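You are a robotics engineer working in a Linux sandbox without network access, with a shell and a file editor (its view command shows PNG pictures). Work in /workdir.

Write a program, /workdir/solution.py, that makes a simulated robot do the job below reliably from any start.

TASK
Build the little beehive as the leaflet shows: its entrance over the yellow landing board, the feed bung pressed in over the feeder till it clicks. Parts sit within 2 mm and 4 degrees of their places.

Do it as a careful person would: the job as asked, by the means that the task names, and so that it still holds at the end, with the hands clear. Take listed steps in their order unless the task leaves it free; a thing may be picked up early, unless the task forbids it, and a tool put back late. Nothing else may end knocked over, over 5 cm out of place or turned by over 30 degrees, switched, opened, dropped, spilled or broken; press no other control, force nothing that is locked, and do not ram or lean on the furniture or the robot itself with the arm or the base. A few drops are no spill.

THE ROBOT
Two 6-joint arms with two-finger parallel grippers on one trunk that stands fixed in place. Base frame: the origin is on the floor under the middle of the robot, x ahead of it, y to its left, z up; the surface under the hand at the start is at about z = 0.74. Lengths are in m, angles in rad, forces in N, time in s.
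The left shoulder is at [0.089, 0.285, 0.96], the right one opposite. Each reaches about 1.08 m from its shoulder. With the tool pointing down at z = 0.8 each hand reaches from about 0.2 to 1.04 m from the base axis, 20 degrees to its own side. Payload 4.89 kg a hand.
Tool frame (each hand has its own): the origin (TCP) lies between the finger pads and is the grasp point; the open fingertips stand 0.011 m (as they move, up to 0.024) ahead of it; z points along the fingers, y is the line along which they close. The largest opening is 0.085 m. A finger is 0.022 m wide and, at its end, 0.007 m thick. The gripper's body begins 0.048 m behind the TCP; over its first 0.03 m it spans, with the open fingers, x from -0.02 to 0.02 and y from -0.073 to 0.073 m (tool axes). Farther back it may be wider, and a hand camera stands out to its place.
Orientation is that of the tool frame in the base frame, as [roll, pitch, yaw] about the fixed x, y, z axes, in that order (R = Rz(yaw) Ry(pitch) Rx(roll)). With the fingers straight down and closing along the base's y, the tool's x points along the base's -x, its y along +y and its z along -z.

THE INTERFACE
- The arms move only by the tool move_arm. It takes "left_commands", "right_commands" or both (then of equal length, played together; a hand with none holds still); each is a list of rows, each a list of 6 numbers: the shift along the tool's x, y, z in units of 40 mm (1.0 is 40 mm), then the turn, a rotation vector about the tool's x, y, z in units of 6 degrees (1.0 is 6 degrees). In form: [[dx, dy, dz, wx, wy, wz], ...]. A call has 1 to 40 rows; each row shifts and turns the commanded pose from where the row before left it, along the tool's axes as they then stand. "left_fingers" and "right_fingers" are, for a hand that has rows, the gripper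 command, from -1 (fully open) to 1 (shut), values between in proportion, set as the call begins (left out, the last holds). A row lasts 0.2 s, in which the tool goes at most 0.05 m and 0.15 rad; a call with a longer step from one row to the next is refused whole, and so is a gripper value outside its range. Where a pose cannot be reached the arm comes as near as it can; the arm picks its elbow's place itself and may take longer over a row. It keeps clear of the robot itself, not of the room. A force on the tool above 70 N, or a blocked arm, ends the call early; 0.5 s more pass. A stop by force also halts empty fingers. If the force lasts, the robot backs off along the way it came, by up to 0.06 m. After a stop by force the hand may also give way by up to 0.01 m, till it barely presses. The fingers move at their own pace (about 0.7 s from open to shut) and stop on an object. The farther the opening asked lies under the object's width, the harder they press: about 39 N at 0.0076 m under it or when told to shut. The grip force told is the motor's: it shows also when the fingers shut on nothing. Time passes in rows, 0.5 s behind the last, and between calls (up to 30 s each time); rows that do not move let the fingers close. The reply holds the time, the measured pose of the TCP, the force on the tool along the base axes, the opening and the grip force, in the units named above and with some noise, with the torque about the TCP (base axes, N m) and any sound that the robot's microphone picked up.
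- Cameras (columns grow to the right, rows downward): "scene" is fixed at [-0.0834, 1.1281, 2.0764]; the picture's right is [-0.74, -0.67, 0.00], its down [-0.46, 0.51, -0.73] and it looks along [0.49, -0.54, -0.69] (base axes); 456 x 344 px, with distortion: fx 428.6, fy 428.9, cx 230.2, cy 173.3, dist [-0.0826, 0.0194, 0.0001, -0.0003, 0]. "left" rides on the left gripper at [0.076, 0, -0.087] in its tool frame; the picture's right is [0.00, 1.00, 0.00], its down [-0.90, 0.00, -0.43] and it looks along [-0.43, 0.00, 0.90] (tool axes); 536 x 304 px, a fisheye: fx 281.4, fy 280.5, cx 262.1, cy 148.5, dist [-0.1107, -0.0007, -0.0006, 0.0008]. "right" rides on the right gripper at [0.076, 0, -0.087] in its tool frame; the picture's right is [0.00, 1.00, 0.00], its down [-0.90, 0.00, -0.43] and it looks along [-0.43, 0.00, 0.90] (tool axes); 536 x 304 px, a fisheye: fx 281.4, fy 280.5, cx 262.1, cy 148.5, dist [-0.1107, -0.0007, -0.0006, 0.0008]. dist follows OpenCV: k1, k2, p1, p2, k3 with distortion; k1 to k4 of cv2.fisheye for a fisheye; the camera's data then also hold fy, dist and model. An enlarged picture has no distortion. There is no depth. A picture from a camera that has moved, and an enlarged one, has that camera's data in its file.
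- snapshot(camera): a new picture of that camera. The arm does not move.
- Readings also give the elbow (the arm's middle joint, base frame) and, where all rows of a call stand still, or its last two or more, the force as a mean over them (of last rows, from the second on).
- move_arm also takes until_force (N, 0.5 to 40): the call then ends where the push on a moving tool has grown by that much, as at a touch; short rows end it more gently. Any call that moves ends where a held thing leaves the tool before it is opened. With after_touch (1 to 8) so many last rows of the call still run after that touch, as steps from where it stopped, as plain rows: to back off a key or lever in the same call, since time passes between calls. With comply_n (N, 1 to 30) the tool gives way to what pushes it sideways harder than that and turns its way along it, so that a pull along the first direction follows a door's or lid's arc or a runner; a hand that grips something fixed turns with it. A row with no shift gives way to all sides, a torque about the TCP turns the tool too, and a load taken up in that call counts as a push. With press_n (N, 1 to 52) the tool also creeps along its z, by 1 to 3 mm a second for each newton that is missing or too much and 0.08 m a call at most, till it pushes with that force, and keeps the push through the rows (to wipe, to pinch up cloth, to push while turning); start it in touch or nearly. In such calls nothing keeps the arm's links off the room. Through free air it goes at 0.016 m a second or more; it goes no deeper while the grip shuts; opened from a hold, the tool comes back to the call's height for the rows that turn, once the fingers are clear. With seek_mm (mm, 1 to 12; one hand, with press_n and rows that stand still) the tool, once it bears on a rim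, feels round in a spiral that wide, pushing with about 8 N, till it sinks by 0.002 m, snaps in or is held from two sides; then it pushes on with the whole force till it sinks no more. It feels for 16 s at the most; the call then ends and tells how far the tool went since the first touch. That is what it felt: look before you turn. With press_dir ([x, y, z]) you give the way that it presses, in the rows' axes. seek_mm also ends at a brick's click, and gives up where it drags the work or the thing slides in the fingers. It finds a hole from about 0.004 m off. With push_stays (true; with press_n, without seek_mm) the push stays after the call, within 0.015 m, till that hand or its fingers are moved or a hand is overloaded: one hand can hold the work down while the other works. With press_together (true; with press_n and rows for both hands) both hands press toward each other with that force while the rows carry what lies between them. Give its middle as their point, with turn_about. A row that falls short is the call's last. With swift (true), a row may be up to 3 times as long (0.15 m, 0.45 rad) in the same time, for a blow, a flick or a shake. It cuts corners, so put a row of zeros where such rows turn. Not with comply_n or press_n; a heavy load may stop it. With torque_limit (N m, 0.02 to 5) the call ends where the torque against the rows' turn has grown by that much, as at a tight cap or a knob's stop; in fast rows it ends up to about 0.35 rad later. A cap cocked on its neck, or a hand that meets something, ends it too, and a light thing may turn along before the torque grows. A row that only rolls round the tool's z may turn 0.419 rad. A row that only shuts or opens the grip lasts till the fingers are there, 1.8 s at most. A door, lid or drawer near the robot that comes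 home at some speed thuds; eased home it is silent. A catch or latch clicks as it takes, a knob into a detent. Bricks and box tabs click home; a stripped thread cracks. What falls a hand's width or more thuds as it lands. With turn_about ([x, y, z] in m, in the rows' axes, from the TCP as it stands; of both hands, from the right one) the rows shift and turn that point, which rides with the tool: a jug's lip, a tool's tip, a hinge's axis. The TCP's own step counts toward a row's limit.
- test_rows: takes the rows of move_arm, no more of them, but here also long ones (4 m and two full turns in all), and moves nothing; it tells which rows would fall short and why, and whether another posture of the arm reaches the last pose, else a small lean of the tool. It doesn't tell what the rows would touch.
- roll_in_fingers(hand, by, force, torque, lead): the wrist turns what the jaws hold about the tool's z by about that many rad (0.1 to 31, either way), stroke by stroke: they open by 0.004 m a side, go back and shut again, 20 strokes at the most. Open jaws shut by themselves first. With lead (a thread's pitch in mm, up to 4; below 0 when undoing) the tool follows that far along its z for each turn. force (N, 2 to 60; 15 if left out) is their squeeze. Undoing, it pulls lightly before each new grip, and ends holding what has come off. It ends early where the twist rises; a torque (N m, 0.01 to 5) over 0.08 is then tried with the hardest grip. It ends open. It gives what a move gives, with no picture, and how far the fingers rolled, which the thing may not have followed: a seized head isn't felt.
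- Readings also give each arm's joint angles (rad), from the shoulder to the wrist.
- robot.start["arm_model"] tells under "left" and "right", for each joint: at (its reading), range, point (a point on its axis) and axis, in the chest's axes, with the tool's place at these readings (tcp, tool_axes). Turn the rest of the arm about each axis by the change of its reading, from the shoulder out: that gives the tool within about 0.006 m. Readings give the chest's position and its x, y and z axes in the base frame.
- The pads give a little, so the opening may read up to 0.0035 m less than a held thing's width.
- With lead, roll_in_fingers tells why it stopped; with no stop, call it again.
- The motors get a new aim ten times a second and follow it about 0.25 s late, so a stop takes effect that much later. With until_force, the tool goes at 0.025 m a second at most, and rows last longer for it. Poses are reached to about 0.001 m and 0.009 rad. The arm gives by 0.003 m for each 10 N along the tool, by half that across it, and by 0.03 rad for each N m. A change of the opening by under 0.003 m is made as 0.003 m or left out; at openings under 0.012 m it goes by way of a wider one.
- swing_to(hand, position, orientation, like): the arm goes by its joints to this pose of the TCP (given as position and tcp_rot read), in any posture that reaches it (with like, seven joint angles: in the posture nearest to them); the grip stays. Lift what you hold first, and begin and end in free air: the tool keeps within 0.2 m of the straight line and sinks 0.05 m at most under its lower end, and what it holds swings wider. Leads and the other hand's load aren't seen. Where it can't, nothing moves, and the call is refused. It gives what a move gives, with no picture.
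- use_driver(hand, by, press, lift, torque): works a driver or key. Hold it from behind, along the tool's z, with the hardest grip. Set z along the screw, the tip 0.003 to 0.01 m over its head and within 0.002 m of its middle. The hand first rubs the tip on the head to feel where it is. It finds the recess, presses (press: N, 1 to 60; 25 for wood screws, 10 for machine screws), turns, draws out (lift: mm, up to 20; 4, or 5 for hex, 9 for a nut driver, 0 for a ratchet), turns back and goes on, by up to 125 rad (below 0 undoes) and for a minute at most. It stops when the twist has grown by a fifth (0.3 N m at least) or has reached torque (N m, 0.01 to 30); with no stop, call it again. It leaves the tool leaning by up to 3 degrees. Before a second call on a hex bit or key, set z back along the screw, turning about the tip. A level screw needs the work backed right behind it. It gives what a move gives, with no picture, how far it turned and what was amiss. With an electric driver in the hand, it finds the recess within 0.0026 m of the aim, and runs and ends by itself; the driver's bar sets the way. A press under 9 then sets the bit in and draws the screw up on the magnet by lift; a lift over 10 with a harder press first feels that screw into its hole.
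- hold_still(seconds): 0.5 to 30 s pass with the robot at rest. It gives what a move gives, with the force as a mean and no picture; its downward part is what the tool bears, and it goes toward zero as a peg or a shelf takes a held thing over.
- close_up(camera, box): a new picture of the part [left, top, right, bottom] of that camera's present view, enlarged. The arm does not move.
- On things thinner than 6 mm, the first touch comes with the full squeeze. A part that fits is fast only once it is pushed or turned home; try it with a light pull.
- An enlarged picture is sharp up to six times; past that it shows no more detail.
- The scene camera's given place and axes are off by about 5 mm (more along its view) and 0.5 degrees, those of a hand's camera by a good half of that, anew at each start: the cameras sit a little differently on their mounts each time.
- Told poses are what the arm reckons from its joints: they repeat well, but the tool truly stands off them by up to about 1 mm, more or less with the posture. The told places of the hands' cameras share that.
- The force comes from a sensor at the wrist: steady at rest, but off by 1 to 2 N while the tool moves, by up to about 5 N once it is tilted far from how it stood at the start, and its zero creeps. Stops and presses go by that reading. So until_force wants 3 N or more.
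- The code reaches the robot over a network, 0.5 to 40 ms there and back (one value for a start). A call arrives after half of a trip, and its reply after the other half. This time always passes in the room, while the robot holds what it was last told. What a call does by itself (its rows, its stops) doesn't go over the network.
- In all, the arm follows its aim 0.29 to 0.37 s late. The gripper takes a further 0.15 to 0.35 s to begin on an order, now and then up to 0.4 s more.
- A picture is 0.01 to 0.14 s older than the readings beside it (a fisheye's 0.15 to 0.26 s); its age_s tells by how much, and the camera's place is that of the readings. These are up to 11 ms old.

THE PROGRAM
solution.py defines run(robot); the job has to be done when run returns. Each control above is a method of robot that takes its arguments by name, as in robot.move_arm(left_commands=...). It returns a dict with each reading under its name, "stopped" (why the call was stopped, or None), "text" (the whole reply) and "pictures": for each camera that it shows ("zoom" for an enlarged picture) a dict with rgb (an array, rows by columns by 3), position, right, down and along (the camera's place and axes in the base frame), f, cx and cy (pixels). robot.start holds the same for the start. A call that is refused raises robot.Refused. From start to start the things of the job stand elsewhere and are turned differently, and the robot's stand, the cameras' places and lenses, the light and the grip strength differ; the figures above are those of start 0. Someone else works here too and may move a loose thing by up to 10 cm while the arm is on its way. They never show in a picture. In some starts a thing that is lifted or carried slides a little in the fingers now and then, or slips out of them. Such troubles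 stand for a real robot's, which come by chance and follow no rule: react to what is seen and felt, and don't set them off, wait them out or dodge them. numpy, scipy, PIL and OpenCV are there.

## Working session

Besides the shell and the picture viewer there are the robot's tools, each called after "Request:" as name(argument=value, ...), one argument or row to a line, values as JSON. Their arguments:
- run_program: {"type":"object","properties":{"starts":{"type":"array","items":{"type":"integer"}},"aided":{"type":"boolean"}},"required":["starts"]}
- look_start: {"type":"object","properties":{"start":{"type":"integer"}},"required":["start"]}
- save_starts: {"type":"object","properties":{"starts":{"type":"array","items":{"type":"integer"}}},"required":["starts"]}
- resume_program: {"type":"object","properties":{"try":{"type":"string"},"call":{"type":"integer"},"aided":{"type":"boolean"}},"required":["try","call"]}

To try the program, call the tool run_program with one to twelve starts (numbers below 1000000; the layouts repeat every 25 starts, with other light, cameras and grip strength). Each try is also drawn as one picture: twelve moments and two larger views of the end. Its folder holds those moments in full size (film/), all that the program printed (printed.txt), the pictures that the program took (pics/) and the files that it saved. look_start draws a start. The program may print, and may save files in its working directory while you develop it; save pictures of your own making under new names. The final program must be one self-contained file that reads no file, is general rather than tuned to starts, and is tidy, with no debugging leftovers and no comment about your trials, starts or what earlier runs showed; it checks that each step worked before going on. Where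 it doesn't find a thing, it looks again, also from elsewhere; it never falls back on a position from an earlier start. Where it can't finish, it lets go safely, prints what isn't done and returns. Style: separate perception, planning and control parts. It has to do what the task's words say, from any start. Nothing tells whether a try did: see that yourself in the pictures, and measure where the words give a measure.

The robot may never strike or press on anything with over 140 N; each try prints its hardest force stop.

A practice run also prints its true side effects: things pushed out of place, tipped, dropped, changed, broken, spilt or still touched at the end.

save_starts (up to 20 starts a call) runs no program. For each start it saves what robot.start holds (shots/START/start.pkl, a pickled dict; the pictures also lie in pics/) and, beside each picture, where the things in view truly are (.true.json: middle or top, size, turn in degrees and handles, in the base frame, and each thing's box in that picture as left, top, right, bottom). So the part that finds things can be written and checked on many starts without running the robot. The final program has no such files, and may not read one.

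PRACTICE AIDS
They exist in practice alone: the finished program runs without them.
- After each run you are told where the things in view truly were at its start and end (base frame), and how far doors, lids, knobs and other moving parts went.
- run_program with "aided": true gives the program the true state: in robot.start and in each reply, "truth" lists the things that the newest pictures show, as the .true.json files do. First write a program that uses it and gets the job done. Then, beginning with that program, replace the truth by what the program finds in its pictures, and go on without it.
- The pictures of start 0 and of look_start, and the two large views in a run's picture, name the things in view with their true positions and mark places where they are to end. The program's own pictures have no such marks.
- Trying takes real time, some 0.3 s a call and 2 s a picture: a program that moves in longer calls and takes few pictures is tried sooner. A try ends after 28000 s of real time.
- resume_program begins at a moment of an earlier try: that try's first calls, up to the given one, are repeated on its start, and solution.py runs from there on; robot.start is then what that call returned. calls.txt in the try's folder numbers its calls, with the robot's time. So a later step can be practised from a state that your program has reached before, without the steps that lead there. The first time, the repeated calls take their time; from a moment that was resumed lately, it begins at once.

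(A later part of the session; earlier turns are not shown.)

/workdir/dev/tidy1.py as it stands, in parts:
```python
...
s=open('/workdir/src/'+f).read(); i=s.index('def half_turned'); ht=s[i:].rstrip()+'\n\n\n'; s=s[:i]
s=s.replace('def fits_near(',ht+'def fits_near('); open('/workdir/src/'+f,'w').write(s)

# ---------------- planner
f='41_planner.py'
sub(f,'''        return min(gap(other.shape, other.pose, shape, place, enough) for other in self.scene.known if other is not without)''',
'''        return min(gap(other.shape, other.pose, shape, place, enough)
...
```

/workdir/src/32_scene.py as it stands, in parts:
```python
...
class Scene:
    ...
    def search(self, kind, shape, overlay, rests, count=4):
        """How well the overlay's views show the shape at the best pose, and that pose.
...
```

View /workdir/runs/021_start37/film.png

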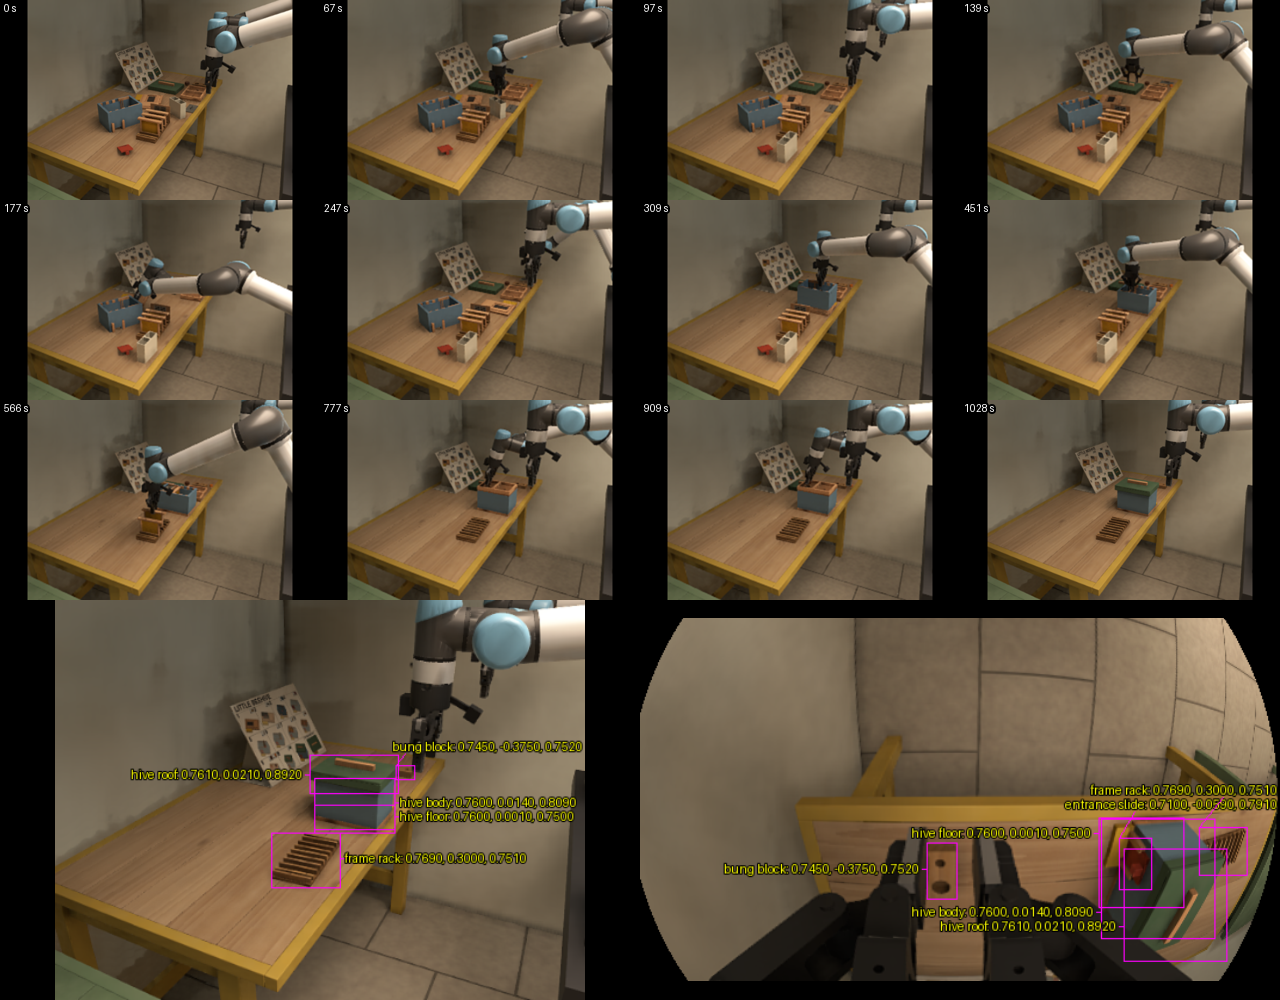

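```bash
cd /workdir/dev; cat > slides.py <<'EOF'
import re,glob,sys,numpy as np
def vec(s): return np.array([float(x) for x in s.split()])
for f in sorted(glob.glob('/workdir/runs/01[6-9]_*/log.txt')+glob.glob('/workdir/runs/02*/log.txt')):
    prev=None;bias='';tilt=''
    for l in open(f):
        if l.startswith('STEP'): tilt=re.search(r'tilt \d+',l).group(0)
        if l.startswith('shift'): tilt='shift'
        if 'bias' in l: bias=l.split('bias')[1].split(']')[0]+']'
        m=re.search(r'#(\d+) (grasped|held)(.*?) q([\d.-]+) d\[(.*?)\] r\[(.*?)\] \| err\[(.*?)\] yaw (\S+) tilt (\S+)',l)
        if not m: continue
        d,r,e=vec(m[5]),vec(m[6]),vec(m[7])
        if m[2]=='held' and prev is not None:
            true=d-e+prev
            first='*' in m[3].split()[0] if m[3].split() else True
            if np.linalg.norm(true)<30 and (not first or np.linalg.norm(e[[0,1]])>2 or np.linalg.norm(true)>2.5):
                print(f.split('/')[3][4:],m[1],m[3][:30],tilt,'est',d,'r',r[1],'true',true.round(1),'err',e,'t',m[9],'b',bias)
        prev=e
EOF
python3 slides.py | sed 's/  */ /g' | cut -c1-170 | grep -v "start37 [678]. "
```

```text
start26 3 0.65/0.65 slid 0.0 feeder shift est [ 0.3 -0.1 0. ] r 0.1 true [0. 0. 0.] err [ 0. -0.5 0.3] t 0 b [ 0.5 -0.4 -1.6]
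start26 6 0.38/0.39 slid -0.0 mesh scre shift est [-0.1 -0. 0.1] r -0.0 true [-0.4 -0.4 -0.6] err [-0.6 -0.4 0.5] t 0 b [-0.7 0.1 2.1]
start26 9 0.44/0.44 slid 0.6 floor shift est [-0.5 0.1 0.5] r 0.3 true [-0.2 -0.1 -0.2] err [-0.3 0.1 0.9] t 0 b [-0.3 0.2 0.4]
start26 12 0.58/0.58 slid 0.0 mesh scree tilt 0 est [-0.1 0. -0. ] r -0.1 true [ 0.3 -0.4 0.2] err [-0.5 0.3 -0.3] t 0 b [-0.8 0.1 2. ]
start26 18 0.35/0.35 slid 0.3 body tilt 0 est [-0.2 -0.3 0.4] r -0.1 true [-0.5 -0.2 0.3] err [-0.1 0.1 0.2] t 0 b [-0.1 0. 0.3]
start26 21 0.49/0.49 slid 0.3 entrance s tilt 0 est [-0.7 0.4 -0.1] r -0.6 true [-0.6 0. 0.8] err [-0.2 0.5 -0.7] t 73 b [-0.1 0. 0.3]
start26 22 0.49/0.54 slid 0.5 entrance s tilt 0 est [ 0.2 0.2 -0.5] r 0.4 true [ 0.6 0.8 -0.4] err [-0.6 -0.1 -0.8] t 37 b [-0.1 0. 0.3]
start26 24 0.59/0.57 slid 2.2 entrance s tilt 0 est [0.6 0.1 1.8] r 2.1 true [-0.1 0.6 1.2] err [ 0.1 -0.6 -0.2] t 0 b [-0.1 0. 0.3]
start26 29 0.42/0.43 slid -1.2 division tilt 0 est [0.4 0.1 0. ] r 0.3 true [ 0.1 0. -0.5] err [ 0.1 -0.3 -0. ] t 0 b [-0.2 -0.1 1.2]
start26 34 0.60/0.60 slid 0.1 feeder tilt 0 est [0.3 0.1 0. ] r 0.1 true [-0.6 0. 0.1] err [1.1 0.1 0.2] t 1 b [ 0.6 -0.3 -1.6]
start26 39 0.59/0.60 slid 0.2 wax frame tilt 0 est [ 0.6 0. -0.1] r 0.7 true [-0.2 0.6 -0.1] err [0.2 0.3 0.5] t 0 b [-0.3 0.1 1.6]
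start26 44 0.69/0.68 slid 0.8 wax frame tilt 0 est [1.5 0.1 0.2] r 1.3 true [0.3 0.2 0.3] err [1.7 0.7 0.4] t 0 b [-0.8 -0. 2.3]
start26 49 0.71/0.71 slid 0.8 wax frame tilt 0 est [ 1.6 -0. 0.5] r 2.9 true [ 0.4 -0.4 0.3] err [1.6 0.4 0.8] t 1 b [-0.5 0.1 2.1]
start26 55 0.48/0.48 slid -0.2 crown boa tilt 0 est [-0.2 0.1 -0. ] r 0.2 true [-0.4 -1.4 0.4] err [-0.1 0.5 -0.5] t 0 b [-0.1 0.1 0.3]
start26 59 0.23/0.24 slid 2.8 feed bung tilt 15 est [-2.1 0.4 2.8] r -1.7 true [-0. 1.3 0.4] err [-2. 0.1 3.1] t 1 b [ 0.4 -0. -0.8]
start27 3 0.54/0.54 slid 0.0 feeder shift est [ 0.1 -0.1 0.5] r 0.2 true [-0.4 -0.2 1. ] err [ 0.8 1. -0.4] t 0 b [ 0.3 0.9 -1.8]
start27 8 0.44/0.44 slid -0.2 mesh scre shift est [ 0.2 -0.1 0.3] r 0.0 true [-0.2 0.4 0.8] err [-0.6 -0.2 -0.6] t 0 b [-0.2 0. 1.4]
start27 11 0.52/0.52 slid 0.0 floor shift est [ 0.1 0. -0.4] r 0.0 true [ 0.7 0.1 -0.9] err [-0.3 0.2 0.8] t 0 b [0. 0.1 0.2]
start27 14 0.61/0.61 slid 0.1 mesh scree tilt 0 est [ 0.2 0. -0.2] r 0.2 true [-0.5 0. -0.6] err [-0.8 -0.1 0.3] t 0 b [-0.4 0. 1.6]
start27 20 0.56/0.56 slid -0.0 body tilt 0 est [0.4 0.5 0.7] r -0.0 true [-0.1 1.1 0.4] err [ 0.5 -0.4 0.5] t 1 b [-0.1 -0. 0. ]
start27 23 0.59/0.60 slid -1.1 entrance tilt 10 est [-0.8 -0.8 -0.1] r -1.0 true [ 0.8 -1.5 -0.3] err [-1.1 0.3 0.7] t 74 b [-0.1 -0. 0. ]
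start27 24 0.61/0.62 slid -0.9 entrance tilt 10 est [ 0. -0.1 -0.5] r -0.6 true [-0.5 -0.5 0.1] err [-0.6 0.7 0.1] t 33 b [-0.1 -0. 0. ]
start27 26 0.66/0.66 slid -1.1 entrance tilt 10 est [-0.3 0.1 0. ] r 0.4 true [ 0.7 1.2 -0.3] err [-1.6 -0.4 0.4] t 1 b [-0.1 -0. 0. ]
start27 31 0.53/0.53 slid -1.2 division tilt 0 est [ 0.1 -0.4 -0. ] r 0.1 true [ 0.4 -0.2 -0.1] err [-0.5 -0.4 -0.5] t 0 b [-0.1 -0.2 0.4]
start27 36 0.46/0.47 slid 0.2 feeder tilt 10 est [0.2 0.1 0.6] r 0.3 true [0.2 0.5 0.2] err [0.9 0.9 0.4] t 0 b [ 0.4 1. -2. ]
start27 38 0.44/0.43 slid 0.2 feeder tilt 10 est [ 0.1 -0.2 -0.1] r 0.1 true [-0.3 -0.5 0.8] err [ 1.3 1.2 -0.5] t 0 b [ 0.4 1. -2. ]
start27 40 0.45/0.45 slid 0.2 feeder tilt 10 est [0. 0.1 0.1] r -0.0 true [ 0.6 -0.1 0.1] err [ 0.7 1.4 -0.5] t 0 b [ 0.4 1. -2. ]
start27 42 0.44/0.44 slid 0.2 feeder tilt 10 est [-0. 0. -0.1] r -0.0 true [-0.7 0.4 -0.6] err [ 1.4 1. -0. ] t 0 b [ 0.4 1. -2. ]
start27 47 0.48/0.49 slid 0.2 wax frame tilt 0 est [ 0. -0.3 -0.3] r 0.1 true [-0.1 -0.7 0.4] err [-0.1 0.1 -0.4] t 1 b [-0.3 -0. 1.3]
start27 52 0.62/0.62 slid -0.4 wax frame tilt 0 est [-0.1 -0.1 -0.3] r -0.1 true [ 0.3 -0.2 0.4] err [-0.5 -0.3 -0.3] t 1 b [-0.1 -0. 1.7]
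start27 57 0.74/0.74 slid 0.4 wax frame tilt 0 est [ 0.5 0. -0.1] r 0.8 true [ 0.5 0.2 -0. ] err [0. 0.6 0.2] t 1 b [-0. 0. 1.5]
start27 63 0.44/0.44 slid -0.3 crown boa tilt 0 est [-0. 0.1 -0.2] r 0.2 true [-0.7 -0. 0.1] err [0.3 0.4 0. ] t 0 b [ 0.1 0. -0.1]
start27 67 0.17/0.16 slid 1.1 feed bung tilt 15 est [ 0.1 -0.1 -0.1] r 0.4 true [-0.5 -0.1 0. ] err [ 0.4 -0.2 0.9] t 1 b [ 2. 0.1 -2.8]
start27 72 0.58/0.57 slid -0.2 cell plug tilt 0 est [-0.1 0.2 -0.4] r 0.1 true [ 0.6 -0.3 0.3] err [-0.6 0.9 -0. ] t 1 b [ 1.3 -0. -1.7]
start27 78 0.51/0.51 slid 0.1 roof tilt 0 est [ 0.3 -0.1 -0.2] r 0.0 true [ 0.2 0.3 -0.5] err [ 0.3 -1.2 0.5] t 0 b [ 0.2 0.1 -0.7]
start28 3 0.63/0.63 slid 0.3 feeder shift est [-0.1 -0.1 0.2] r 0.2 true [-0.7 0.2 0. ] err [ 0.6 -0.4 0.5] t 0 b [ 0.6 0.3 -1.4]
start28 6 0.46/0.46 slid 0.3 mesh scree shift est [-0.2 -0.2 -0.1] r -0.4 true [ 0.6 0.6 -0.1] err [-1. -0.1 -0.1] t 0 b [-0.3 0. 1.1]
start28 9 0.53/0.53 slid -1.0 floor shift est [ 0.8 0.2 -0.7] r -0.6 true [ 0.2 0.3 -0.7] err [1.1 0.3 0.2] t 0 b [ 1.6 0.3 -0.6]
start28 12 0.66/0.65 slid 0.2 mesh scree tilt 0 est [-0.1 -0. -0.1] r -0.1 true [ 0.1 -1.1 -0.1] err [-0.5 0.4 -0.1] t 1 b [-0.4 0.1 1. ]
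start28 18 0.37/0.37 slid 0.8 body tilt 15 est [-0.3 -0.7 1. ] r -0.1 true [-0.1 -0.3 0.9] err [-0.4 -0.2 0.1] t 1 b [-0.1 0. 0.5]
start28 21 0.59/0.60 slid -1.4 entrance tilt 10 est [ 0.5 -0.1 -1.4] r 0.1 true [ 0.3 -1.7 -1.3] err [-0.2 1.4 0. ] t 73 b [-0.1 0. 0.5]
start28 22 0.64/0.65 slid 0.4 entrance s tilt 10 est [ 0.1 -0.2 0.1] r 0.2 true [ 0.3 0.1 -0.1] err [-0.4 1.1 0.2] t 40 b [-0.1 0. 0.5]
start28 24 0.65/0.65 slid -0.8 entrance tilt 10 est [ 0.5 0.4 -0.1] r 0.9 true [ 1.3 0.6 -0.9] err [-1.2 0.9 1. ] t 1 b [-0.1 0. 0.5]
start28 31 0.61/0.53 slid -2.5 division tilt 0 est [-1.7 -0. -2.1] r 2.5 true [-0.7 0.3 -0.6] err [ 6. -0.2 -2. ] t 0 b [ 3.6 -0. 0.4]
start28 33 0.64/0.61 slid -1.8 division tilt 0 est [ 0.3 -0.1 -2. ] r -0.2 true [-0.2 -0.7 -0.1] err [ 6.5 0.4 -3.9] t 2 b [ 3.6 -0. 0.4]
start28 35 0.63/0.62 slid -1.0 division tilt 0 est [ 0.2 0. -0.4] r -0.0 true [0.4 0.4 0.1] err [ 6.3 -0. -4.4] t 2 b [ 3.6 -0. 0.4]
start28 37 0.63/0.61 slid -0.9 division tilt 0 est [-0.1 -0. -0.2] r -0.0 true [ 0.4 0.2 -0.7] err [ 5.8 -0.2 -3.9] t 2 b [ 3.6 -0. 0.4]
start28 39 0.62/0.60 slid -0.8 division tilt 0 est [ 0. 0.1 -0.1] r -0.0 true [-0.8 -0.1 0.2] err [ 6.6 -0. -4.2] t 2 b [ 3.6 -0. 0.4]
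start28 41 0.66/0.64 slid -0.7 division tilt 0 est [ 0.1 0.2 -0. ] r -0.0 true [ 0.5 0.6 -0.1] err [ 6.2 -0.4 -4.1] t 2 b [ 3.6 -0. 0.4]
start28 43 0.63/0.61 slid -0.8 division tilt 0 est [-0.2 -0. 0.1] r -0.1 true [-0.1 0. 0.2] err [ 6.1 -0.4 -4.2] t 3 b [ 3.6 -0. 0.4]
start28 45 0.67/0.63 slid -0.8 division tilt 0 est [ 0.1 0.1 -0. ] r 0.0 true [-0. 0.3 -0.2] err [ 6.2 -0.6 -4. ] t 3 b [ 3.6 -0. 0.4]
start28 47 0.63/0.61 slid -0.4 division tilt 0 est [0. 0. 0.] r 0.0 true [ 0.3 -0.9 0.4] err [ 5.9 0.3 -4.4] t 3 b [ 3.6 -0. 0.4]
start28 49 0.62/0.60 slid -1.2 division tilt 0 est [-0.2 -0.2 -0. ] r -0.1 true [-0.1 0.5 0. ] err [ 5.8 -0.4 -4.4] t 3 b [ 3.6 -0. 0.4]
start28 51 0.65/0.64 slid -0.8 division tilt 0 est [-0. 0.2 -0.1] r 0.0 true [-0.6 -0.1 -0.2] err [ 6.4 -0.1 -4.3] t 2 b [ 3.6 -0. 0.4]
start28 53 0.62/0.60 slid -1.1 division tilt 0 est [-0.1 -0.3 -0.5] r -0.1 true [-0.3 -0.1 -1.3] err [ 6.6 -0.3 -3.5] t 3 b [ 3.6 -0. 0.4]
start28 55 0.61/0.61 slid -1.0 division tilt 0 est [-0.1 0. 0.1] r -0.1 true [0.5 0.2 0.4] err [ 6. -0.5 -3.8] t 2 b [ 3.6 -0. 0.4]
start28 57 0.59/0.57 slid -1.4 division tilt 0 est [ 0.1 -0. -1.5] r -0.3 true [-0.6 -0.4 -0.2] err [ 6.7 -0.1 -5.1] t 3 b [ 3.6 -0. 0.4]
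start28 59 0.59/0.47 slid -0.6 division tilt 0 est [ 0.6 0. -0.2] r 0.2 true [ 0.3 0.3 -0.5] err [ 7. -0.4 -4.8] t 3 b [ 3.6 -0. 0.4]
start28 60 0.65/0.56 slid 0.5 division b tilt 0 est [-0.1 0.2 -0.1] r 0.2 true [ 0.3 0. -0.4] err [ 6.6 -0.2 -4.5] t 3 b [ 3.6 -0. 0.4]
start28 61 0.66/0.48 slid -0.2 division tilt 0 est [ 0. -0.1 0.1] r 0.3 true [ 0.8 -0.3 0.3] err [ 5.8 0. -4.7] t 2 b [ 3.6 -0. 0.4]
start28 62 0.66/0.64 slid -1.7 division tilt 0 est [ 0.8 -0.4 -1.7] r 1.3 true [ 0. -0.2 0.6] err [ 6.6 -0.2 -7. ] t 1 b [ 3.6 -0. 0.4]
start28 63 0.69/0.59 slid -1.1 division tilt 0 est [ 1.5 -0.3 -0.9] r 2.4 true [ 1.2 -0.1 -0.6] err [ 6.9 -0.4 -7.3] t 1 b [ 3.6 -0. 0.4]
start28 64 0.71/0.70 slid -0.7 division tilt 0 est [ 1.3 -0. -0.8] r 2.2 true [ 2.1 0.3 -0.1] err [ 6.1 -0.7 -8. ] t 1 b [ 3.6 -0. 0.4]
start28 65 0.64/0.59 slid 1.0 division b tilt 0 est [ 0.5 0. -0.1] r 0.9 true [-0.1 -0.5 -0.7] err [ 6.7 -0.2 -7.4] t 1 b [ 3.6 -0. 0.4]
start28 66 0.66/0.70 slid 1.6 division b tilt 0 est [0.8 0.1 1.5] r 2.5 true [ 1.8 -0.1 -0.1] err [ 5.7 -0. -5.8] t 1 b [ 3.6 -0. 0.4]
start28 67 0.59/0.61 slid 1.9 division b tilt 0 est [1.5 0.3 2.1] r 2.0 true [ 0.7 -0.3 0.3] err [ 6.5 0.6 -4. ] t 1 b [ 3.6 -0. 0.4]
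start28 68 0.56/0.58 slid 1.4 division b tilt 0 est [ 0.8 -0. 0.9] r 1.4 true [-0.6 0. -1.2] err [ 7.9 0.6 -1.9] t 2 b [ 3.6 -0. 0.4]
start28 69 0.58/0.58 slid 0.3 division b tilt 0 est [-1.1 0.1 0. ] r 0.1 true [1.4 0.9 0.8] err [ 5.4 -0.2 -2.7] t 3 b [ 3.6 -0. 0.4]
start28 70 0.56/0.56 slid 0.3 division b tilt 0 est [ 0.5 -0.3 0.1] r 0.6 true [ 1.3 -0.7 -0.4] err [ 4.6 0.2 -2.2] t 2 b [ 3.6 -0. 0.4]
start28 75 0.53/0.53 slid -0.2 division tilt 0 est [0.2 0.3 0.1] r 2.7 true [-0.2 -0.6 -0.1] err [ 0.2 0.8 -0.3] t 0 b [-2.5 0.1 1.9]
start28 77 0.57/0.56 slid -0.4 division tilt 0 est [-0. 0.1 0.1] r 0.0 true [-0.5 0.7 0.1] err [ 0.7 0.2 -0.3] t 3 b [-2.5 0.1 1.9]
start28 79 0.52/0.53 slid 0.6 division b tilt 0 est [ 1. -0.1 0.2] r 0.8 true [ 0.1 -0.7 0.4] err [ 1.6 0.8 -0.5] t 3 b [-2.5 0.1 1.9]
start28 81 0.53/0.52 slid -0.7 division tilt 0 est [-2.4 0.1 -0.9] r -2.3 true [-0.2 0.2 -0. ] err [-0.6 0.7 -1.4] t 4 b [-2.5 0.1 1.9]
start28 86 0.59/0.59 slid 0.0 feeder tilt 10 est [ 0.3 0. -0. ] r 0.4 true [ 0.4 0.7 -0.1] err [ 0.8 -0. 0.3] t 0 b [ 0.4 0.2 -1.6]
start28 91 0.68/0.68 slid -0.2 wax frame tilt 0 est [-0.3 0. -0.2] r -0.2 true [ 0. 0.3 -0.9] err [-0.3 0.5 0.1] t 0 b [-0.3 0.1 1.2]
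start28 96 0.70/0.70 slid 0.1 wax frame tilt 0 est [-0.2 0.2 -0.3] r -0.2 true [-0.1 0.1 0. ] err [-0.2 0.3 0.1] t 1 b [-0.5 0.1 1.9]
start28 101 0.73/0.61 slid -1.4 wax frame tilt 1 est [ 0.6 0. -1.8] r 1.6 true [-0.4 0.7 -0.3] err [ 0.8 -0.5 -1.1] t 1 b [-0.9 0.1 0.4]
start28 107 0.44/0.45 slid -0.2 crown boa tilt 1 est [-0.2 -0.2 -0. ] r 0.2 true [ 1.1 -1.2 -0.4] err [-0.3 0.8 0.9] t 0 b [ 0.2 0. -0.4]
start28 111 0.31/0.31 slid 0.4 feed bung tilt 5 est [ 0.6 -0.5 0. ] r 0.2 true [-0.1 0.6 -0.1] err [ 0.3 -0.3 1.2] t 1 b [ 1.1 -0.1 -1.6]
start28 113 0.30/0.30 slid 0.2 feed bung tilt 5 est [-0.1 -0.1 0.1] r 0.2 true [-0.6 -0.5 0.2] err [0.8 0.1 1.1] t 0 b [ 1.1 -0.1 -1.6]
start28 115 0.28/0.27 slid 2.0 feed bung tilt 5 est [-1.3 0.1 2.1] r -0.5 true [0.4 0.2 0.8] err [-0.9 -0. 2.4] t 0 b [ 1.1 -0.1 -1.6]
start29 3 0.54/0.54 slid -0.1 feeder shift est [-0. 0. -0.1] r 0.0 true [-0.6 -0.8 -0.1] err [-0.2 -0.2 0.1] t 0 b [ 0.1 -1.2 -2.4]
start29 8 0.47/0.49 slid 0.0 mesh scree shift est [ 0.1 -0.4 -0.1] r -0.5 true [ 0.7 0. -0.7] err [-1.1 0.3 0.4] t 0 b [-0.5 0.1 1.9]
start29 13 0.50/0.50 slid 0.2 floor shift est [-0. -0.3 -0.2] r 0.1 true [ 0.3 -0.6 -0.3] err [-0.9 0.1 0.5] t 0 b [-0. 0.2 -0.4]
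start29 16 0.51/0.53 slid 3.3 mesh scree tilt 0 est [0.3 0.1 3.4] r 0.3 true [-0.9 0.3 3.2] err [-0.1 0.2 0.1] t 0 b [-0.5 0. 2.1]
start29 22 0.36/0.36 slid -0.0 body tilt 0 est [-0.1 -0.1 0.1] r -0.0 true [ 0.7 -0.6 0.4] err [-0.3 0.2 0.2] t 0 b [-0.1 0. 0. ]
start26 22 0.42 0.47* 0.48 entrance slid tilt 10 est [-1.2 1.7 -0.3] r -1.2 true [-1. 1.5 0.4] err [-0.7 1. -0.6] t 73 b [-0.1 0. 0.3]
start26 25 0.43 0.49 0.49* entrance slid tilt 10 est [ 0. 0.2 -1.5] r -0.0 true [ 0. -0.2 -0.4] err [ 0.3 0.6 -1.3] t 0 b [-0.1 0. 0.3]
start26 50 0.48 0.73* 0.73 wax frame tilt 0 est [0.4 0.1 0.3] r 1.8 true [ 0.4 -0.1 -0.5] err [-0. 0.1 1.3] t 0 b [-0.9 -0. 2.4]
start28 12 0.38 0.66* 0.66 mesh screen tilt 0 est [ 0.1 -0.1 2.8] r 0.4 true [ 0.3 -0.4 3. ] err [-0.2 -0.2 -0.3] t 0 b [-0.3 0.1 1.1]
start28 21 0.50 0.58* 0.59 entrance slid tilt 10 est [ 1.3 -1.2 -0.6] r 3.3 true [ 0.3 -1.6 -0.8] err [ 0.6 -0. -0.3] t 73 b [-0.1 0. 0.7]
start28 34 0.20 0.58* 0.57 feeder tilt 10 est [ 1.5 -0. 3.8] r 1.0 true [2.2 0.4 3.8] err [ 0.7 0.7 -0. ] t 0 b [ 0.6 0.6 -1.9]
start28 46 0.62 0.70* 0.70 wax frame tilt 0 est [ 0.4 0.2 -0.5] r 1.1 true [-0.1 0.1 0.8] err [ 0.1 1.3 -0.9] t 1 b [-0.7 -0. 0.4]
start28 51 0.58 0.71* 0.68 wax frame tilt 0 est [ 0.3 0.3 -1.3] r 1.2 true [ 0.1 0.8 -1.1] err [ 0.7 0.1 -0.8] t 0 b [-0.2 0. 0.8]
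start29 34 0.16 0.31 0.57* feeder tilt 0 est [ 0.4 -1.3 13.5] r 0.3 true [-0.1 -1. 13. ] err [0.9 1.5 0.7] t 2 b [ 0.5 1. -2. ]
start29 39 0.51 0.73* 0.73 wax frame tilt 0 est [ 0.4 -0. 1.7] r 0.4 true [-0.6 1. 3.2] err [ 1.1 -0.1 -1.2] t 0 b [-0.1 -0.1 0.2]
start29 51 0.65 0.81* 0.81 wax frame tilt 0 est [ 0.7 0. -1.4] r 1.5 true [-0.5 -0.8 0.5] err [ 1.1 0.4 -1.6] t 0 b [-0.4 -0. 0. ]
start30 18 0.52 0.68* 0.70 entrance slid tilt 10 est [ 0.3 -0.4 -1.9] r -0.3 true [ 0.2 -0.1 -1.7] err [-0.4 -0.3 -0.3] t 73 b [-0.1 -0.1 0.4]
start30 46 0.67 0.79* 0.79 wax frame tilt 0 est [ 0.2 -0. -0.4] r 1.0 true [ 0.2 -0.3 0.1] err [-0.5 0.7 -0. ] t 1 b [-1.1 0.1 1.4]
start32 11 0.29 0.53* 0.56 mesh screen tilt 0 est [0.4 0. 6. ] r -0.9 true [0.4 0.6 6.8] err [ 0.4 -0.4 -1. ] t 1 b [-0.3 0. 1.3]
start32 21 0.45 0.50* 0.48 entrance slid tilt 10 est [ 0.5 -0.2 -1.4] r 0.7 true [-0.2 0.3 -0.8] err [ 0.3 -0.1 -0.7] t 33 b [-0.3 -0.1 0.8]
start32 23 0.56* 0.57 0.56 entrance slid tilt 10 est [ 0.4 0.1 -0.2] r 0.1 true [ 2.5 0.1 -1.3] err [-1.8 -0.1 0.4] t 1 b [-0.3 -0.1 0.8]
start32 28 0.42 0.44 0.49* division boar tilt 0 est [ 0.9 -0.5 -4.1] r 0.3 true [-0.1 0.5 -0.6] err [ 2. -0.8 -4.2] t 0 b [-0.2 0.1 2. ]
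start32 30 0.45* 0.47 0.45 division boar tilt 0 est [-0.2 0.1 -0. ] r -0.0 true [-0.3 -0.6 0.2] err [ 2.1 -0.1 -4.4] t 0 b [-0.2 0.1 2. ]
start32 32 0.45* 0.48 0.48 division boar tilt 0 est [0.3 0.3 0.1] r 0.2 true [0.1 0.3 0.1] err [ 2.3 -0.1 -4.4] t 0 b [-0.2 0.1 2. ]
start32 34 0.54* 0.56 0.56 division boar tilt 0 est [-0. -0.2 -0. ] r 0.1 true [-0.1 -0. -0.3] err [ 2.4 -0.3 -4.1] t 1 b [-0.2 0.1 2. ]
start32 36 0.43 0.48 0.49* division boar tilt 0 est [-2.7 0.4 1.3] r -2.2 true [-0.1 -0.6 0.7] err [-0.2 0.7 -3.5] t 1 b [-0.2 0.1 2. ]
start32 46 0.49 0.53 0.67* wax frame tilt 0 est [0.1 0.1 3.7] r 0.1 true [-0.1 -1. 4.7] err [ 0. 0.9 -0.6] t 0 b [-0.4 0. 1.3]
start33 6 0.35 0.40 0.40* mesh screen shift est [-0.3 -0.1 1.4] r -0.5 true [-0.6 -0.1 -0.1] err [ 0.4 -0.1 1.7] t 0 b [ 0.8 -0.3 -3.3]
start33 26 0.38 0.50* 0.50 entrance slid tilt 10 est [-1.2 0.7 4.2] r 1.3 true [-2.4 1.3 0.4] err [-0.3 0.1 4.8] t 3 b [ 0.1 -0. -0.2]
start33 33 0.52* 0.53 0.54 entrance slid tilt 10 est [ 0.3 0.7 -0.1] r 0.2 true [0.8 0.3 3.6] err [-0.6 1. 0.6] t 1 b [ 0.1 -0. -0.2]
start33 43 0.59* 0.61 0.62 feeder tilt 10 est [0.2 0.1 0.1] r 0.4 true [-0.8 0.2 -0.3] err [ 1.3 -1.9 0.7] t 0 b [ 0.1 -0.9 -2.1]
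start33 64 0.38* 0.38 0.38 crown board tilt 0 est [ 0. -0. -0.] r 0.0 true [ 0.1 -0.2 -0.1] err [1.1 1.9 1.7] t 1 b [ 1.1 2.2 -4.1]
start33 65 0.37* 0.36 0.37 crown board tilt 0 est [ 0.1 0. -0. ] r -0.0 true [0.1 0. 0.6] err [1.1 1.9 1.1] t 1 b [ 1.1 2.2 -4.1]
start33 66 0.37* 0.36 0.37 crown board tilt 0 est [ 0.1 -0.1 0.7] r -0.0 true [-0.1 -0.8 0.7] err [1.3 2.6 1.1] t 1 b [ 1.1 2.2 -4.1]
start33 67 0.39* 0.38 0.38 crown board tilt 0 est [0.1 0. 0.1] r -0.0 true [-0.1 0.5 -0.2] err [1.5 2.1 1.4] t 1 b [ 1.1 2.2 -4.1]
start33 68 0.38* 0.37 0.37 crown board tilt 0 est [0.1 0. 0.2] r -0.0 true [ 0.2 -0.5 0.5] err [1.4 2.6 1.1] t 0 b [ 1.1 2.2 -4.1]
start33 69 0.37* 0.38 0.38 crown board tilt 0 est [-0. 0. 0.2] r -0.0 true [-0.1 0.5 -0.1] err [1.5 2.1 1.4] t 1 b [ 1.1 2.2 -4.1]
start33 70 0.37* 0.37 0.38 crown board tilt 0 est [ 0. -0.1 -0.5] r 0.0 true [ 0.2 -0.4 -0.5] err [1.3 2.4 1.4] t 1 b [ 1.1 2.2 -4.1]
start33 71 0.39* 0.39 0.39 crown board tilt 0 est [-0.2 -0.1 -0.7] r 0.0 true [-0.1 -0.1 -0.2] err [1.2 2.4 0.9] t 1 b [ 1.1 2.2 -4.1]
start34 21 0.35 0.45* 0.44 entrance slid tilt 10 est [ 0. -0.5 -1.5] r -0.8 true [-0.5 -0.2 -0.7] err [ 0.3 -0.2 -0.1] t 73 b [-0. 0. -0.2]
start34 24 0.53* 0.56 0.55 entrance slid tilt 10 est [-0. 0.2 -0. ] r 0.0 true [ 2.3 -0.2 -0.6] err [-2.4 0.1 0.4] t 0 b [-0. 0. -0.2]
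start35 17 0.34 0.62* 0.63 mesh screen tilt 0 est [0. 0.1 5.3] r 0.0 true [0.1 0.2 5.6] err [-0.8 -0.2 -0.6] t 0 b [-0.5 -0. 1.6]
start35 24 0.19 0.41* 0.44 body tilt 0 est [-1. -0.1 6.5] r 0.8 true [-0.6 -0.5 7.1] err [-0.2 0.1 0.1] t 1 b [-0.1 -0. 0.3]
start35 27 0.35 0.43* 0.43 entrance slid tilt 0 est [ 0.2 0.6 -1.3] r -0.3 true [-0.2 -0.1 0.3] err [ 0.2 0.8 -1.5] t 73 b [-0.1 -0. 0.3]
start35 30 0.37 0.44* 0.45 entrance slid tilt 0 est [-1. -0.1 -0.8] r 0.5 true [ 0. 0.5 -1.5] err [-0.8 0.2 -0.8] t 73 b [-0.1 -0. 0.3]
start35 31 0.38 0.46* 0.46 entrance slid tilt 0 est [0.1 0.1 1.4] r 3.4 true [0.6 0. 0.6] err [-1.3 0.3 -0. ] t 39 b [-0.1 -0. 0.3]
start35 63 0.59 0.78* 0.78 wax frame tilt 0 est [-1.4 -0.1 1.1] r -0.1 true [0.4 0.4 1. ] err [-1.5 -0.2 0.2] t 0 b [-1.8 0. 2.1]
start35 69 0.21 0.44* 0.44 crown board tilt 0 est [-0.1 -0.1 4.8] r 0.3 true [-0.3 0.3 5.3] err [-0. -0. -0.4] t 0 b [ 0.1 0.1 -0.1]
start35 92 0.21 0.53* 0.54 roof tilt 15 est [-1.2 -0.4 4.4] r -0.3 true [-1.7 0.2 5. ] err [0.3 0.4 0.6] t 0 b [ 0. -0.3 -0.2]
start35 93 0.17 0.44 0.50* roof tilt 15 est [ 1.2 -1.5 -3.6] r -4.9 true [ 0.6 1.6 10.2] err [ 0.9 -2.7 -13.2] t 8 b [ 0. -0.3 -0.2]
start35 94 0.22 0.40* 0.43 roof tilt 15 est [-0.1 0. -4.5] r 2.0 true [-2. -1.5 0.9] err [ 2.8 -1.2 -18.6] t 4 b [ 0. -0.3 -0.2]
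start35 95 0.25 0.24 0.39* roof tilt 15 est [-0.4 0.1 -6. ] r -12.4 true [-0.4 -0.9 0.2] err [ 2.8 -0.2 -24.8] t 6 b [ 0. -0.3 -0.2]
start35 96 0.05 0.28 0.45* roof tilt 15 est [-4.5 0.1 6.9] r -6.9 true [-4.5 0. 0.9] err [ 2.8 -0.1 -18.8] t 4 b [ 0. -0.3 -0.2]
start35 97 0.14 0.38 0.51* roof tilt 15 est [-5.8 0.8 19. ] r -1.4 true [-2. 0.2 -0.4] err [-1. 0.5 0.6] t 2 b [ 0. -0.3 -0.2]
start36 9 0.40 0.48* 0.48 floor shift est [-0.2 0.1 -0.1] r -1.2 true [-0.1 0. 0.2] err [-0. 0.1 0.2] t 0 b [ 0.4 0.4 -0.8]
start36 51 0.53 0.66* 0.67 wax frame tilt 15 est [0.2 0.3 0.6] r 0.8 true [0.8 0.6 0.2] err [ 0.7 0. -1.2] t 1 b [-0.4 -0. 1.1]
start36 61 0.32 0.64* 0.65 wax frame tilt 0 est [ 0.5 0.2 -3.5] r 0.6 true [ 1.7 -5.5 -1.8] err [-0.6 5.3 -1.6] t 12 b [-1.7 -0. 1.4]
start36 62 0.52 0.61* 0.59 wax frame tilt 0 est [ 0.7 -0.1 -1.4] r 0.9 true [-0.6 0.4 -0.4] err [ 0.7 4.8 -2.6] t 7 b [-1.7 -0. 1.4]
start36 67 0.62 0.71* 0.71 wax frame tilt 0 est [-0.5 0.1 0.6] r -0.8 true [ 0.4 0.6 -0.2] err [-0.9 0.4 1.2] t 1 b [-0.6 0. 1.4]
start36 87 0.37 0.42* 0.42 cell plug tilt 30 est [-1.3 0.5 2. ] r -0.5 true [-0.3 1.7 0.5] err [-2.8 0.1 2.8] t 180 b [ 0.4 -0.1 -0.4]
start36 92 0.36 0.41* 0.41 cell plug tilt 30 est [-0.7 -0.1 1. ] r 1.3 true [ 0.2 -0.4 -0.6] err [-1.7 -0. 3.9] t 3 b [ 0.4 -0.1 -0.4]
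start36 94 0.29 0.47* 0.47 cell plug tilt 30 est [ 0.7 -0. -0.8] r 3.9 true [ 0.9 -0.4 -0. ] err [-1.9 0.4 3.1] t 5 b [ 0.4 -0.1 -0.4]
start36 98 0.41 0.47* 0.46 cell plug tilt 30 est [ 0.9 0.2 -1.2] r 3.0 true [0.8 1. 0.4] err [-1. -0.4 1.7] t 3 b [ 0.4 -0.1 -0.4]
start37 25 0.35 0.43* 0.43 entrance slid tilt 10 est [ 1.1 0.3 -1.5] r -1.2 true [ 1.8 0.7 -0.5] err [-0.4 0.5 -0.4] t 73 b [ 0.1 0. -0.1]
start37 38 0.22 0.47* 0.52 feeder tilt 10 est [-0.3 1.1 3.1] r 1.6 true [-0.5 -0.3 0.4] err [1. 0.4 2.8] t 0 b [-0.9 0.5 0.6]
start38 3 0.12 0.45* 0.44 mesh screen shift est [-0.4 -0.3 5.6] r -0.5 true [1.1 0.6 4.7] err [-2. -0.5 0.6] t 1 b [-0.6 -0. 2. ]
start38 19 0.25 0.40* 0.40 body tilt 0 est [-0.1 -0.1 6. ] r 0.0 true [-1.1 0.3 5.9] err [ 0.2 -0.4 0.4] t 1 b [ 0. 0.2 -0.6]
start38 22 0.52 0.61* 0.62 entrance slid tilt 10 est [ 2. -0. -1.4] r 3.4 true [ 1.4 -0.5 -0.8] err [ 0.8 0.1 -0.2] t 73 b [ 0. 0.2 -0.6]
start38 37 0.54* 0.56 0.56 feeder tilt 10 est [ 0. -0. 0.1] r 0.1 true [-0.3 0. 0.2] err [1.8 1. 0.6] t 0 b [ 0.8 1. -1.8]
start38 39 0.54* 0.56 0.57 feeder tilt 10 est [-0.1 0. -0.3] r 0.1 true [ 0. -0.6 0.1] err [1.7 1.6 0.2] t 0 b [ 0.8 1. -1.8]
start38 41 0.55* 0.57 0.57 feeder tilt 10 est [ 0. -0.1 0.1] r 0.0 true [0. 0.4 0.3] err [ 1.7 1.1 -0. ] t 0 b [ 0.8 1. -1.8]
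start38 46 0.35 0.44 0.52* wax frame tilt 0 est [-0.5 -0.1 4.2] r 0.4 true [-0.4 0.7 4.8] err [-0.5 0.3 -0.1] t 1 b [-1.1 -0.1 1.2]
start38 62 0.20 0.43* 0.43 crown board tilt 0 est [0. 0.1 5. ] r -0.1 true [-0.4 -0.2 5.2] err [-0.4 0.1 -0.1] t 1 b [-0.1 -0. 0.1]
start39 6 -0.02 0.41* 0.42 mesh screen shift est [-0. -0.5 8.6] r -2.6 true [-0.6 -0.9 8.8] err [-1.1 0.3 -0.4] t 0 b [-0.8 0. 2. ]
start39 12 0.22 0.60* 0.60 mesh screen tilt 0 est [-0.1 0.1 5.1] r -0.0 true [0.5 0.6 5.2] err [-1.1 0.6 -0.2] t 0 b [-0.6 0. 2. ]
start39 18 0.25 0.41* 0.40 body tilt 15 est [-0.9 0.5 4.1] r -0.1 true [-1. 0.2 4.1] err [-1.5 0.3 -0.5] t 1 b [-0.2 -0.1 0.4]
start39 21 0.39 0.48* 0.48 entrance slid tilt 10 est [ 0.4 -0.2 -1.2] r -0.8 true [-0.6 0.3 -0.3] err [-0.5 -0.2 -1.4] t 73 b [-0.2 -0.1 0.4]
start39 39 0.55 0.63* 0.63 wax frame tilt 0 est [-0.3 0.1 -0.5] r -0.7 true [ 0.2 -0.4 0.5] err [-0.2 0.5 -0.8] t 1 b [-0.6 0. 2.1]
start39 70 0.16 0.61* 0.61 roof tilt 15 est [-0.7 0.2 6.4] r 0.5 true [-1.5 -0.5 6.1] err [0.2 0.7 0.5] t 1 b [-0. -0.3 -0.7]
start41 18 0.54 0.64* 0.64 entrance slid tilt 10 est [-0.6 1.1 -1.1] r -1.7 true [-0.8 0.2 0.1] err [-0.4 0.6 -0.5] t 73 b [ 0.1 0.1 -0.6]
start41 47 0.54 0.76* 0.76 wax frame tilt 0 est [ 1.7 -0.1 0.9] r 2.2 true [-0.2 0.8 0.3] err [1.5 0. 1. ] t 1 b [-0.1 -0. 2.8]
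start41 52 0.59 0.63 0.73* wax frame tilt 0 est [ 4.3 0. -2.3] r -1.7 true [1. 0.7 0.1] err [ 4.4 1. -2. ] t 1 b [-0.3 -0. 1. ]
start41 54 0.36 0.70* 0.70 wax frame tilt 0 est [ 0.2 0. -1.3] r -1.6 true [-1.4 -0.9 -0.7] err [ 6. 1.9 -2.6] t 2 b [-0.3 -0. 1. ]
start41 56 0.55 0.75* 0.76 wax frame tilt 0 est [-3.9 -0.2 1.2] r 0.4 true [-1. 0.2 -0.1] err [ 3.1 1.5 -1.3] t 1 b [-0.3 -0. 1. ]
start41 58 0.52 0.76* 0.77 wax frame tilt 0 est [ 1.3 -0.1 -0.5] r -0.8 true [-0. -0.4 0.4] err [ 4.4 1.8 -2.2] t 1 b [-0.3 -0. 1. ]
start41 60 0.55 0.77* 0.65 wax frame tilt 0 est [-3.3 -0.2 0.7] r -0.1 true [-0.4 1. -0.6] err [ 1.5 0.6 -0.9] t 2 b [-0.3 -0. 1. ]
```

```bash
cd /workdir/dev; grep -n -A22 "def getfit" load.py | cut -c1-220; grep -n -A10 "def getviews" load.py | cut -c1-220; cat v1.py | cut -c1-200; grep -A22 "STEP wax" ../runs/021_start41/log.txt | tail -24 | head -14 | cut -c1-140; python3 v1.py 021_start41 51 52 56
```

```text
49:def getfit(run,n):
50-    d=pickle.load(open(glob.glob(f'/workdir/runs/{run}*/f{n:03d}.pkl')[0],'rb'))
51-    c=Camera(); c.mount=d['mount']; c.table_tone=d['tone']
52-    if 'jpg' in d: d['rgb']=cv2.imdecode(d['jpg'],1)
53-    v=View.__new__(View); v.truth=d.get('truth'); v.__dict__.update({k:d[k] for k in 'told focal middle model dist rgb hand tool opening'.split()}); v.source=c; v._gradients={}
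54-    v.hidden=[(_Boxes(l,h),p) for b,l,h,p in d['hidden']]
55-    return v,KINDS[d['kind']],d['before'],d['after']
56-def getsurvey(run,n,fresh=False):
57-    d=pickle.load(open(glob.glob(f'/workdir/runs/{run}*/survey{n}.pkl')[0],'rb'))
58-    cams={h:Camera() for h in HANDS}
59-    if not fresh:
60-        for h in HANDS: cams[h].mount,cams[h].table_tone=d['cams'][h]
61-    vs=[unraw(x,cams) for x in d['views']]
62-    sc=Scene(); sc.table=d['table']
63-    for n_,p,b,l in d['things']:
64-        t=Thing(KINDS[n_],p); t.built,t.lost=b,l; sc.things.append(t)
65-    if sc.table is not None: sc.wall_y=sc.table[:,0,1].min()-WALL_BEYOND_TABLE
66-    return vs,sc
67-def getviews(run,n):
68-    """all the views of a fit, and its record"""
69-    v,kind,before,after=getfit(run,n)
70-    d=pickle.load(open(glob.glob(f'/workdir/runs/{run}*/f{n:03d}.pkl')[0],'rb')); vs=[v]
71-    for m in d.get('more',[]):
67:def getviews(run,n):
68-    """all the views of a fit, and its record"""
69-    v,kind,before,after=getfit(run,n)
70-    d=pickle.load(open(glob.glob(f'/workdir/runs/{run}*/f{n:03d}.pkl')[0],'rb')); vs=[v]
71-    for m in d.get('more',[]):
72-        w=View.__new__(View); w.__dict__.update({k:m[k] for k in 'told focal middle model dist hand tool opening'.split()}); w.rgb=cv2.imdecode(m['jpg'],1); w.source=v.source; w._gradients={}
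73-        w.hidden=[(hand_shape(w.opening,False),w.tool)]+v.hidden[1:]; vs.append(w)
74-    return vs,kind,before,after,d
from load import *
ims=[]
for n in map(int,sys.argv[2:]):
    vs,kind,before,after,d=getviews(sys.argv[1],n)
    for v in vs[:3]:
        v.hidden=v.hidden[:1]; ims.append(overlay(v,[(kind.shape,after)],1))
tile(ims,3)
  #49 inspect wax frame q0.19 d[1.5 1.7 0. ] r[-0.   0.   0.3] | err[ 1.4  1.  -0.8] yaw 0.2 tilt 0
STEP wax frame left tilt 0 cost 3.5 t=511.2
  #50 update wax frame q0.44 d[-0.1  0.2  0. ] r[ 0. -0. -0.] | err[-0.3 -0.2  0.5] yaw -0.1 tilt 0
  #51 grasped wax frame q0.61 d[ 0.8  1.9 -0. ] r[-0.3 -0.   0.1] | err[1.1 1.7 0.4] yaw -0.2 tilt 1
    bias [-0.3 -0.   1. ] [-0.1 -0.2  0.1]
  #52 held 0.59 0.63 0.73* wax frame q0.73 d[ 4.3  0.  -2.3] r[ 0.1 -1.7 -0. ] | err[ 4.4  1.  -2. ] yaw 0.0 tilt 1
  #53 update body q0.46 d[ 0.1  0.3 -0.2] r[0.  0.  0.1] | err[ 0.7  0.8 -0.5] yaw -0.1 tilt 0
  lowered: over 6.3 of 88, off [0.5 0.7] F [-2.  -1.3  8.5]
  #54 held 0.36 0.70* 0.70 wax frame q0.70 d[ 0.2  0.  -1.3] r[ 0.1 -1.6  0. ] | err[ 6.   1.9 -2.6] yaw 0.6 tilt 2
  #55 update body q0.46 d[-0.2  0.1 -0.2] r[ 0.   0.  -0.1] | err[-0.5  0.9 -0.7] yaw -0.1 tilt 0
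  lowered: over 7.6 of 88, off [0.2 0.4] F [-0.1 -0.8  1.1]
  #56 held 0.55 0.75* 0.76 wax frame q0.75 d[-3.9 -0.2  1.2] r[ 0.   0.4 -0. ] | err[ 3.1  1.5 -1.3] yaw -0.4 tilt 1
  #57 update body q0.46 d[ 0.2 -0.2 -0.1] r[ 0.  0. -0.] | err[-0.4  0.7 -0.8] yaw -0.1 tilt 0
  lowered: over 6.3 of 88, off [ 1.5 -0.7] F [ 0.6 -0.8  1.3]
```

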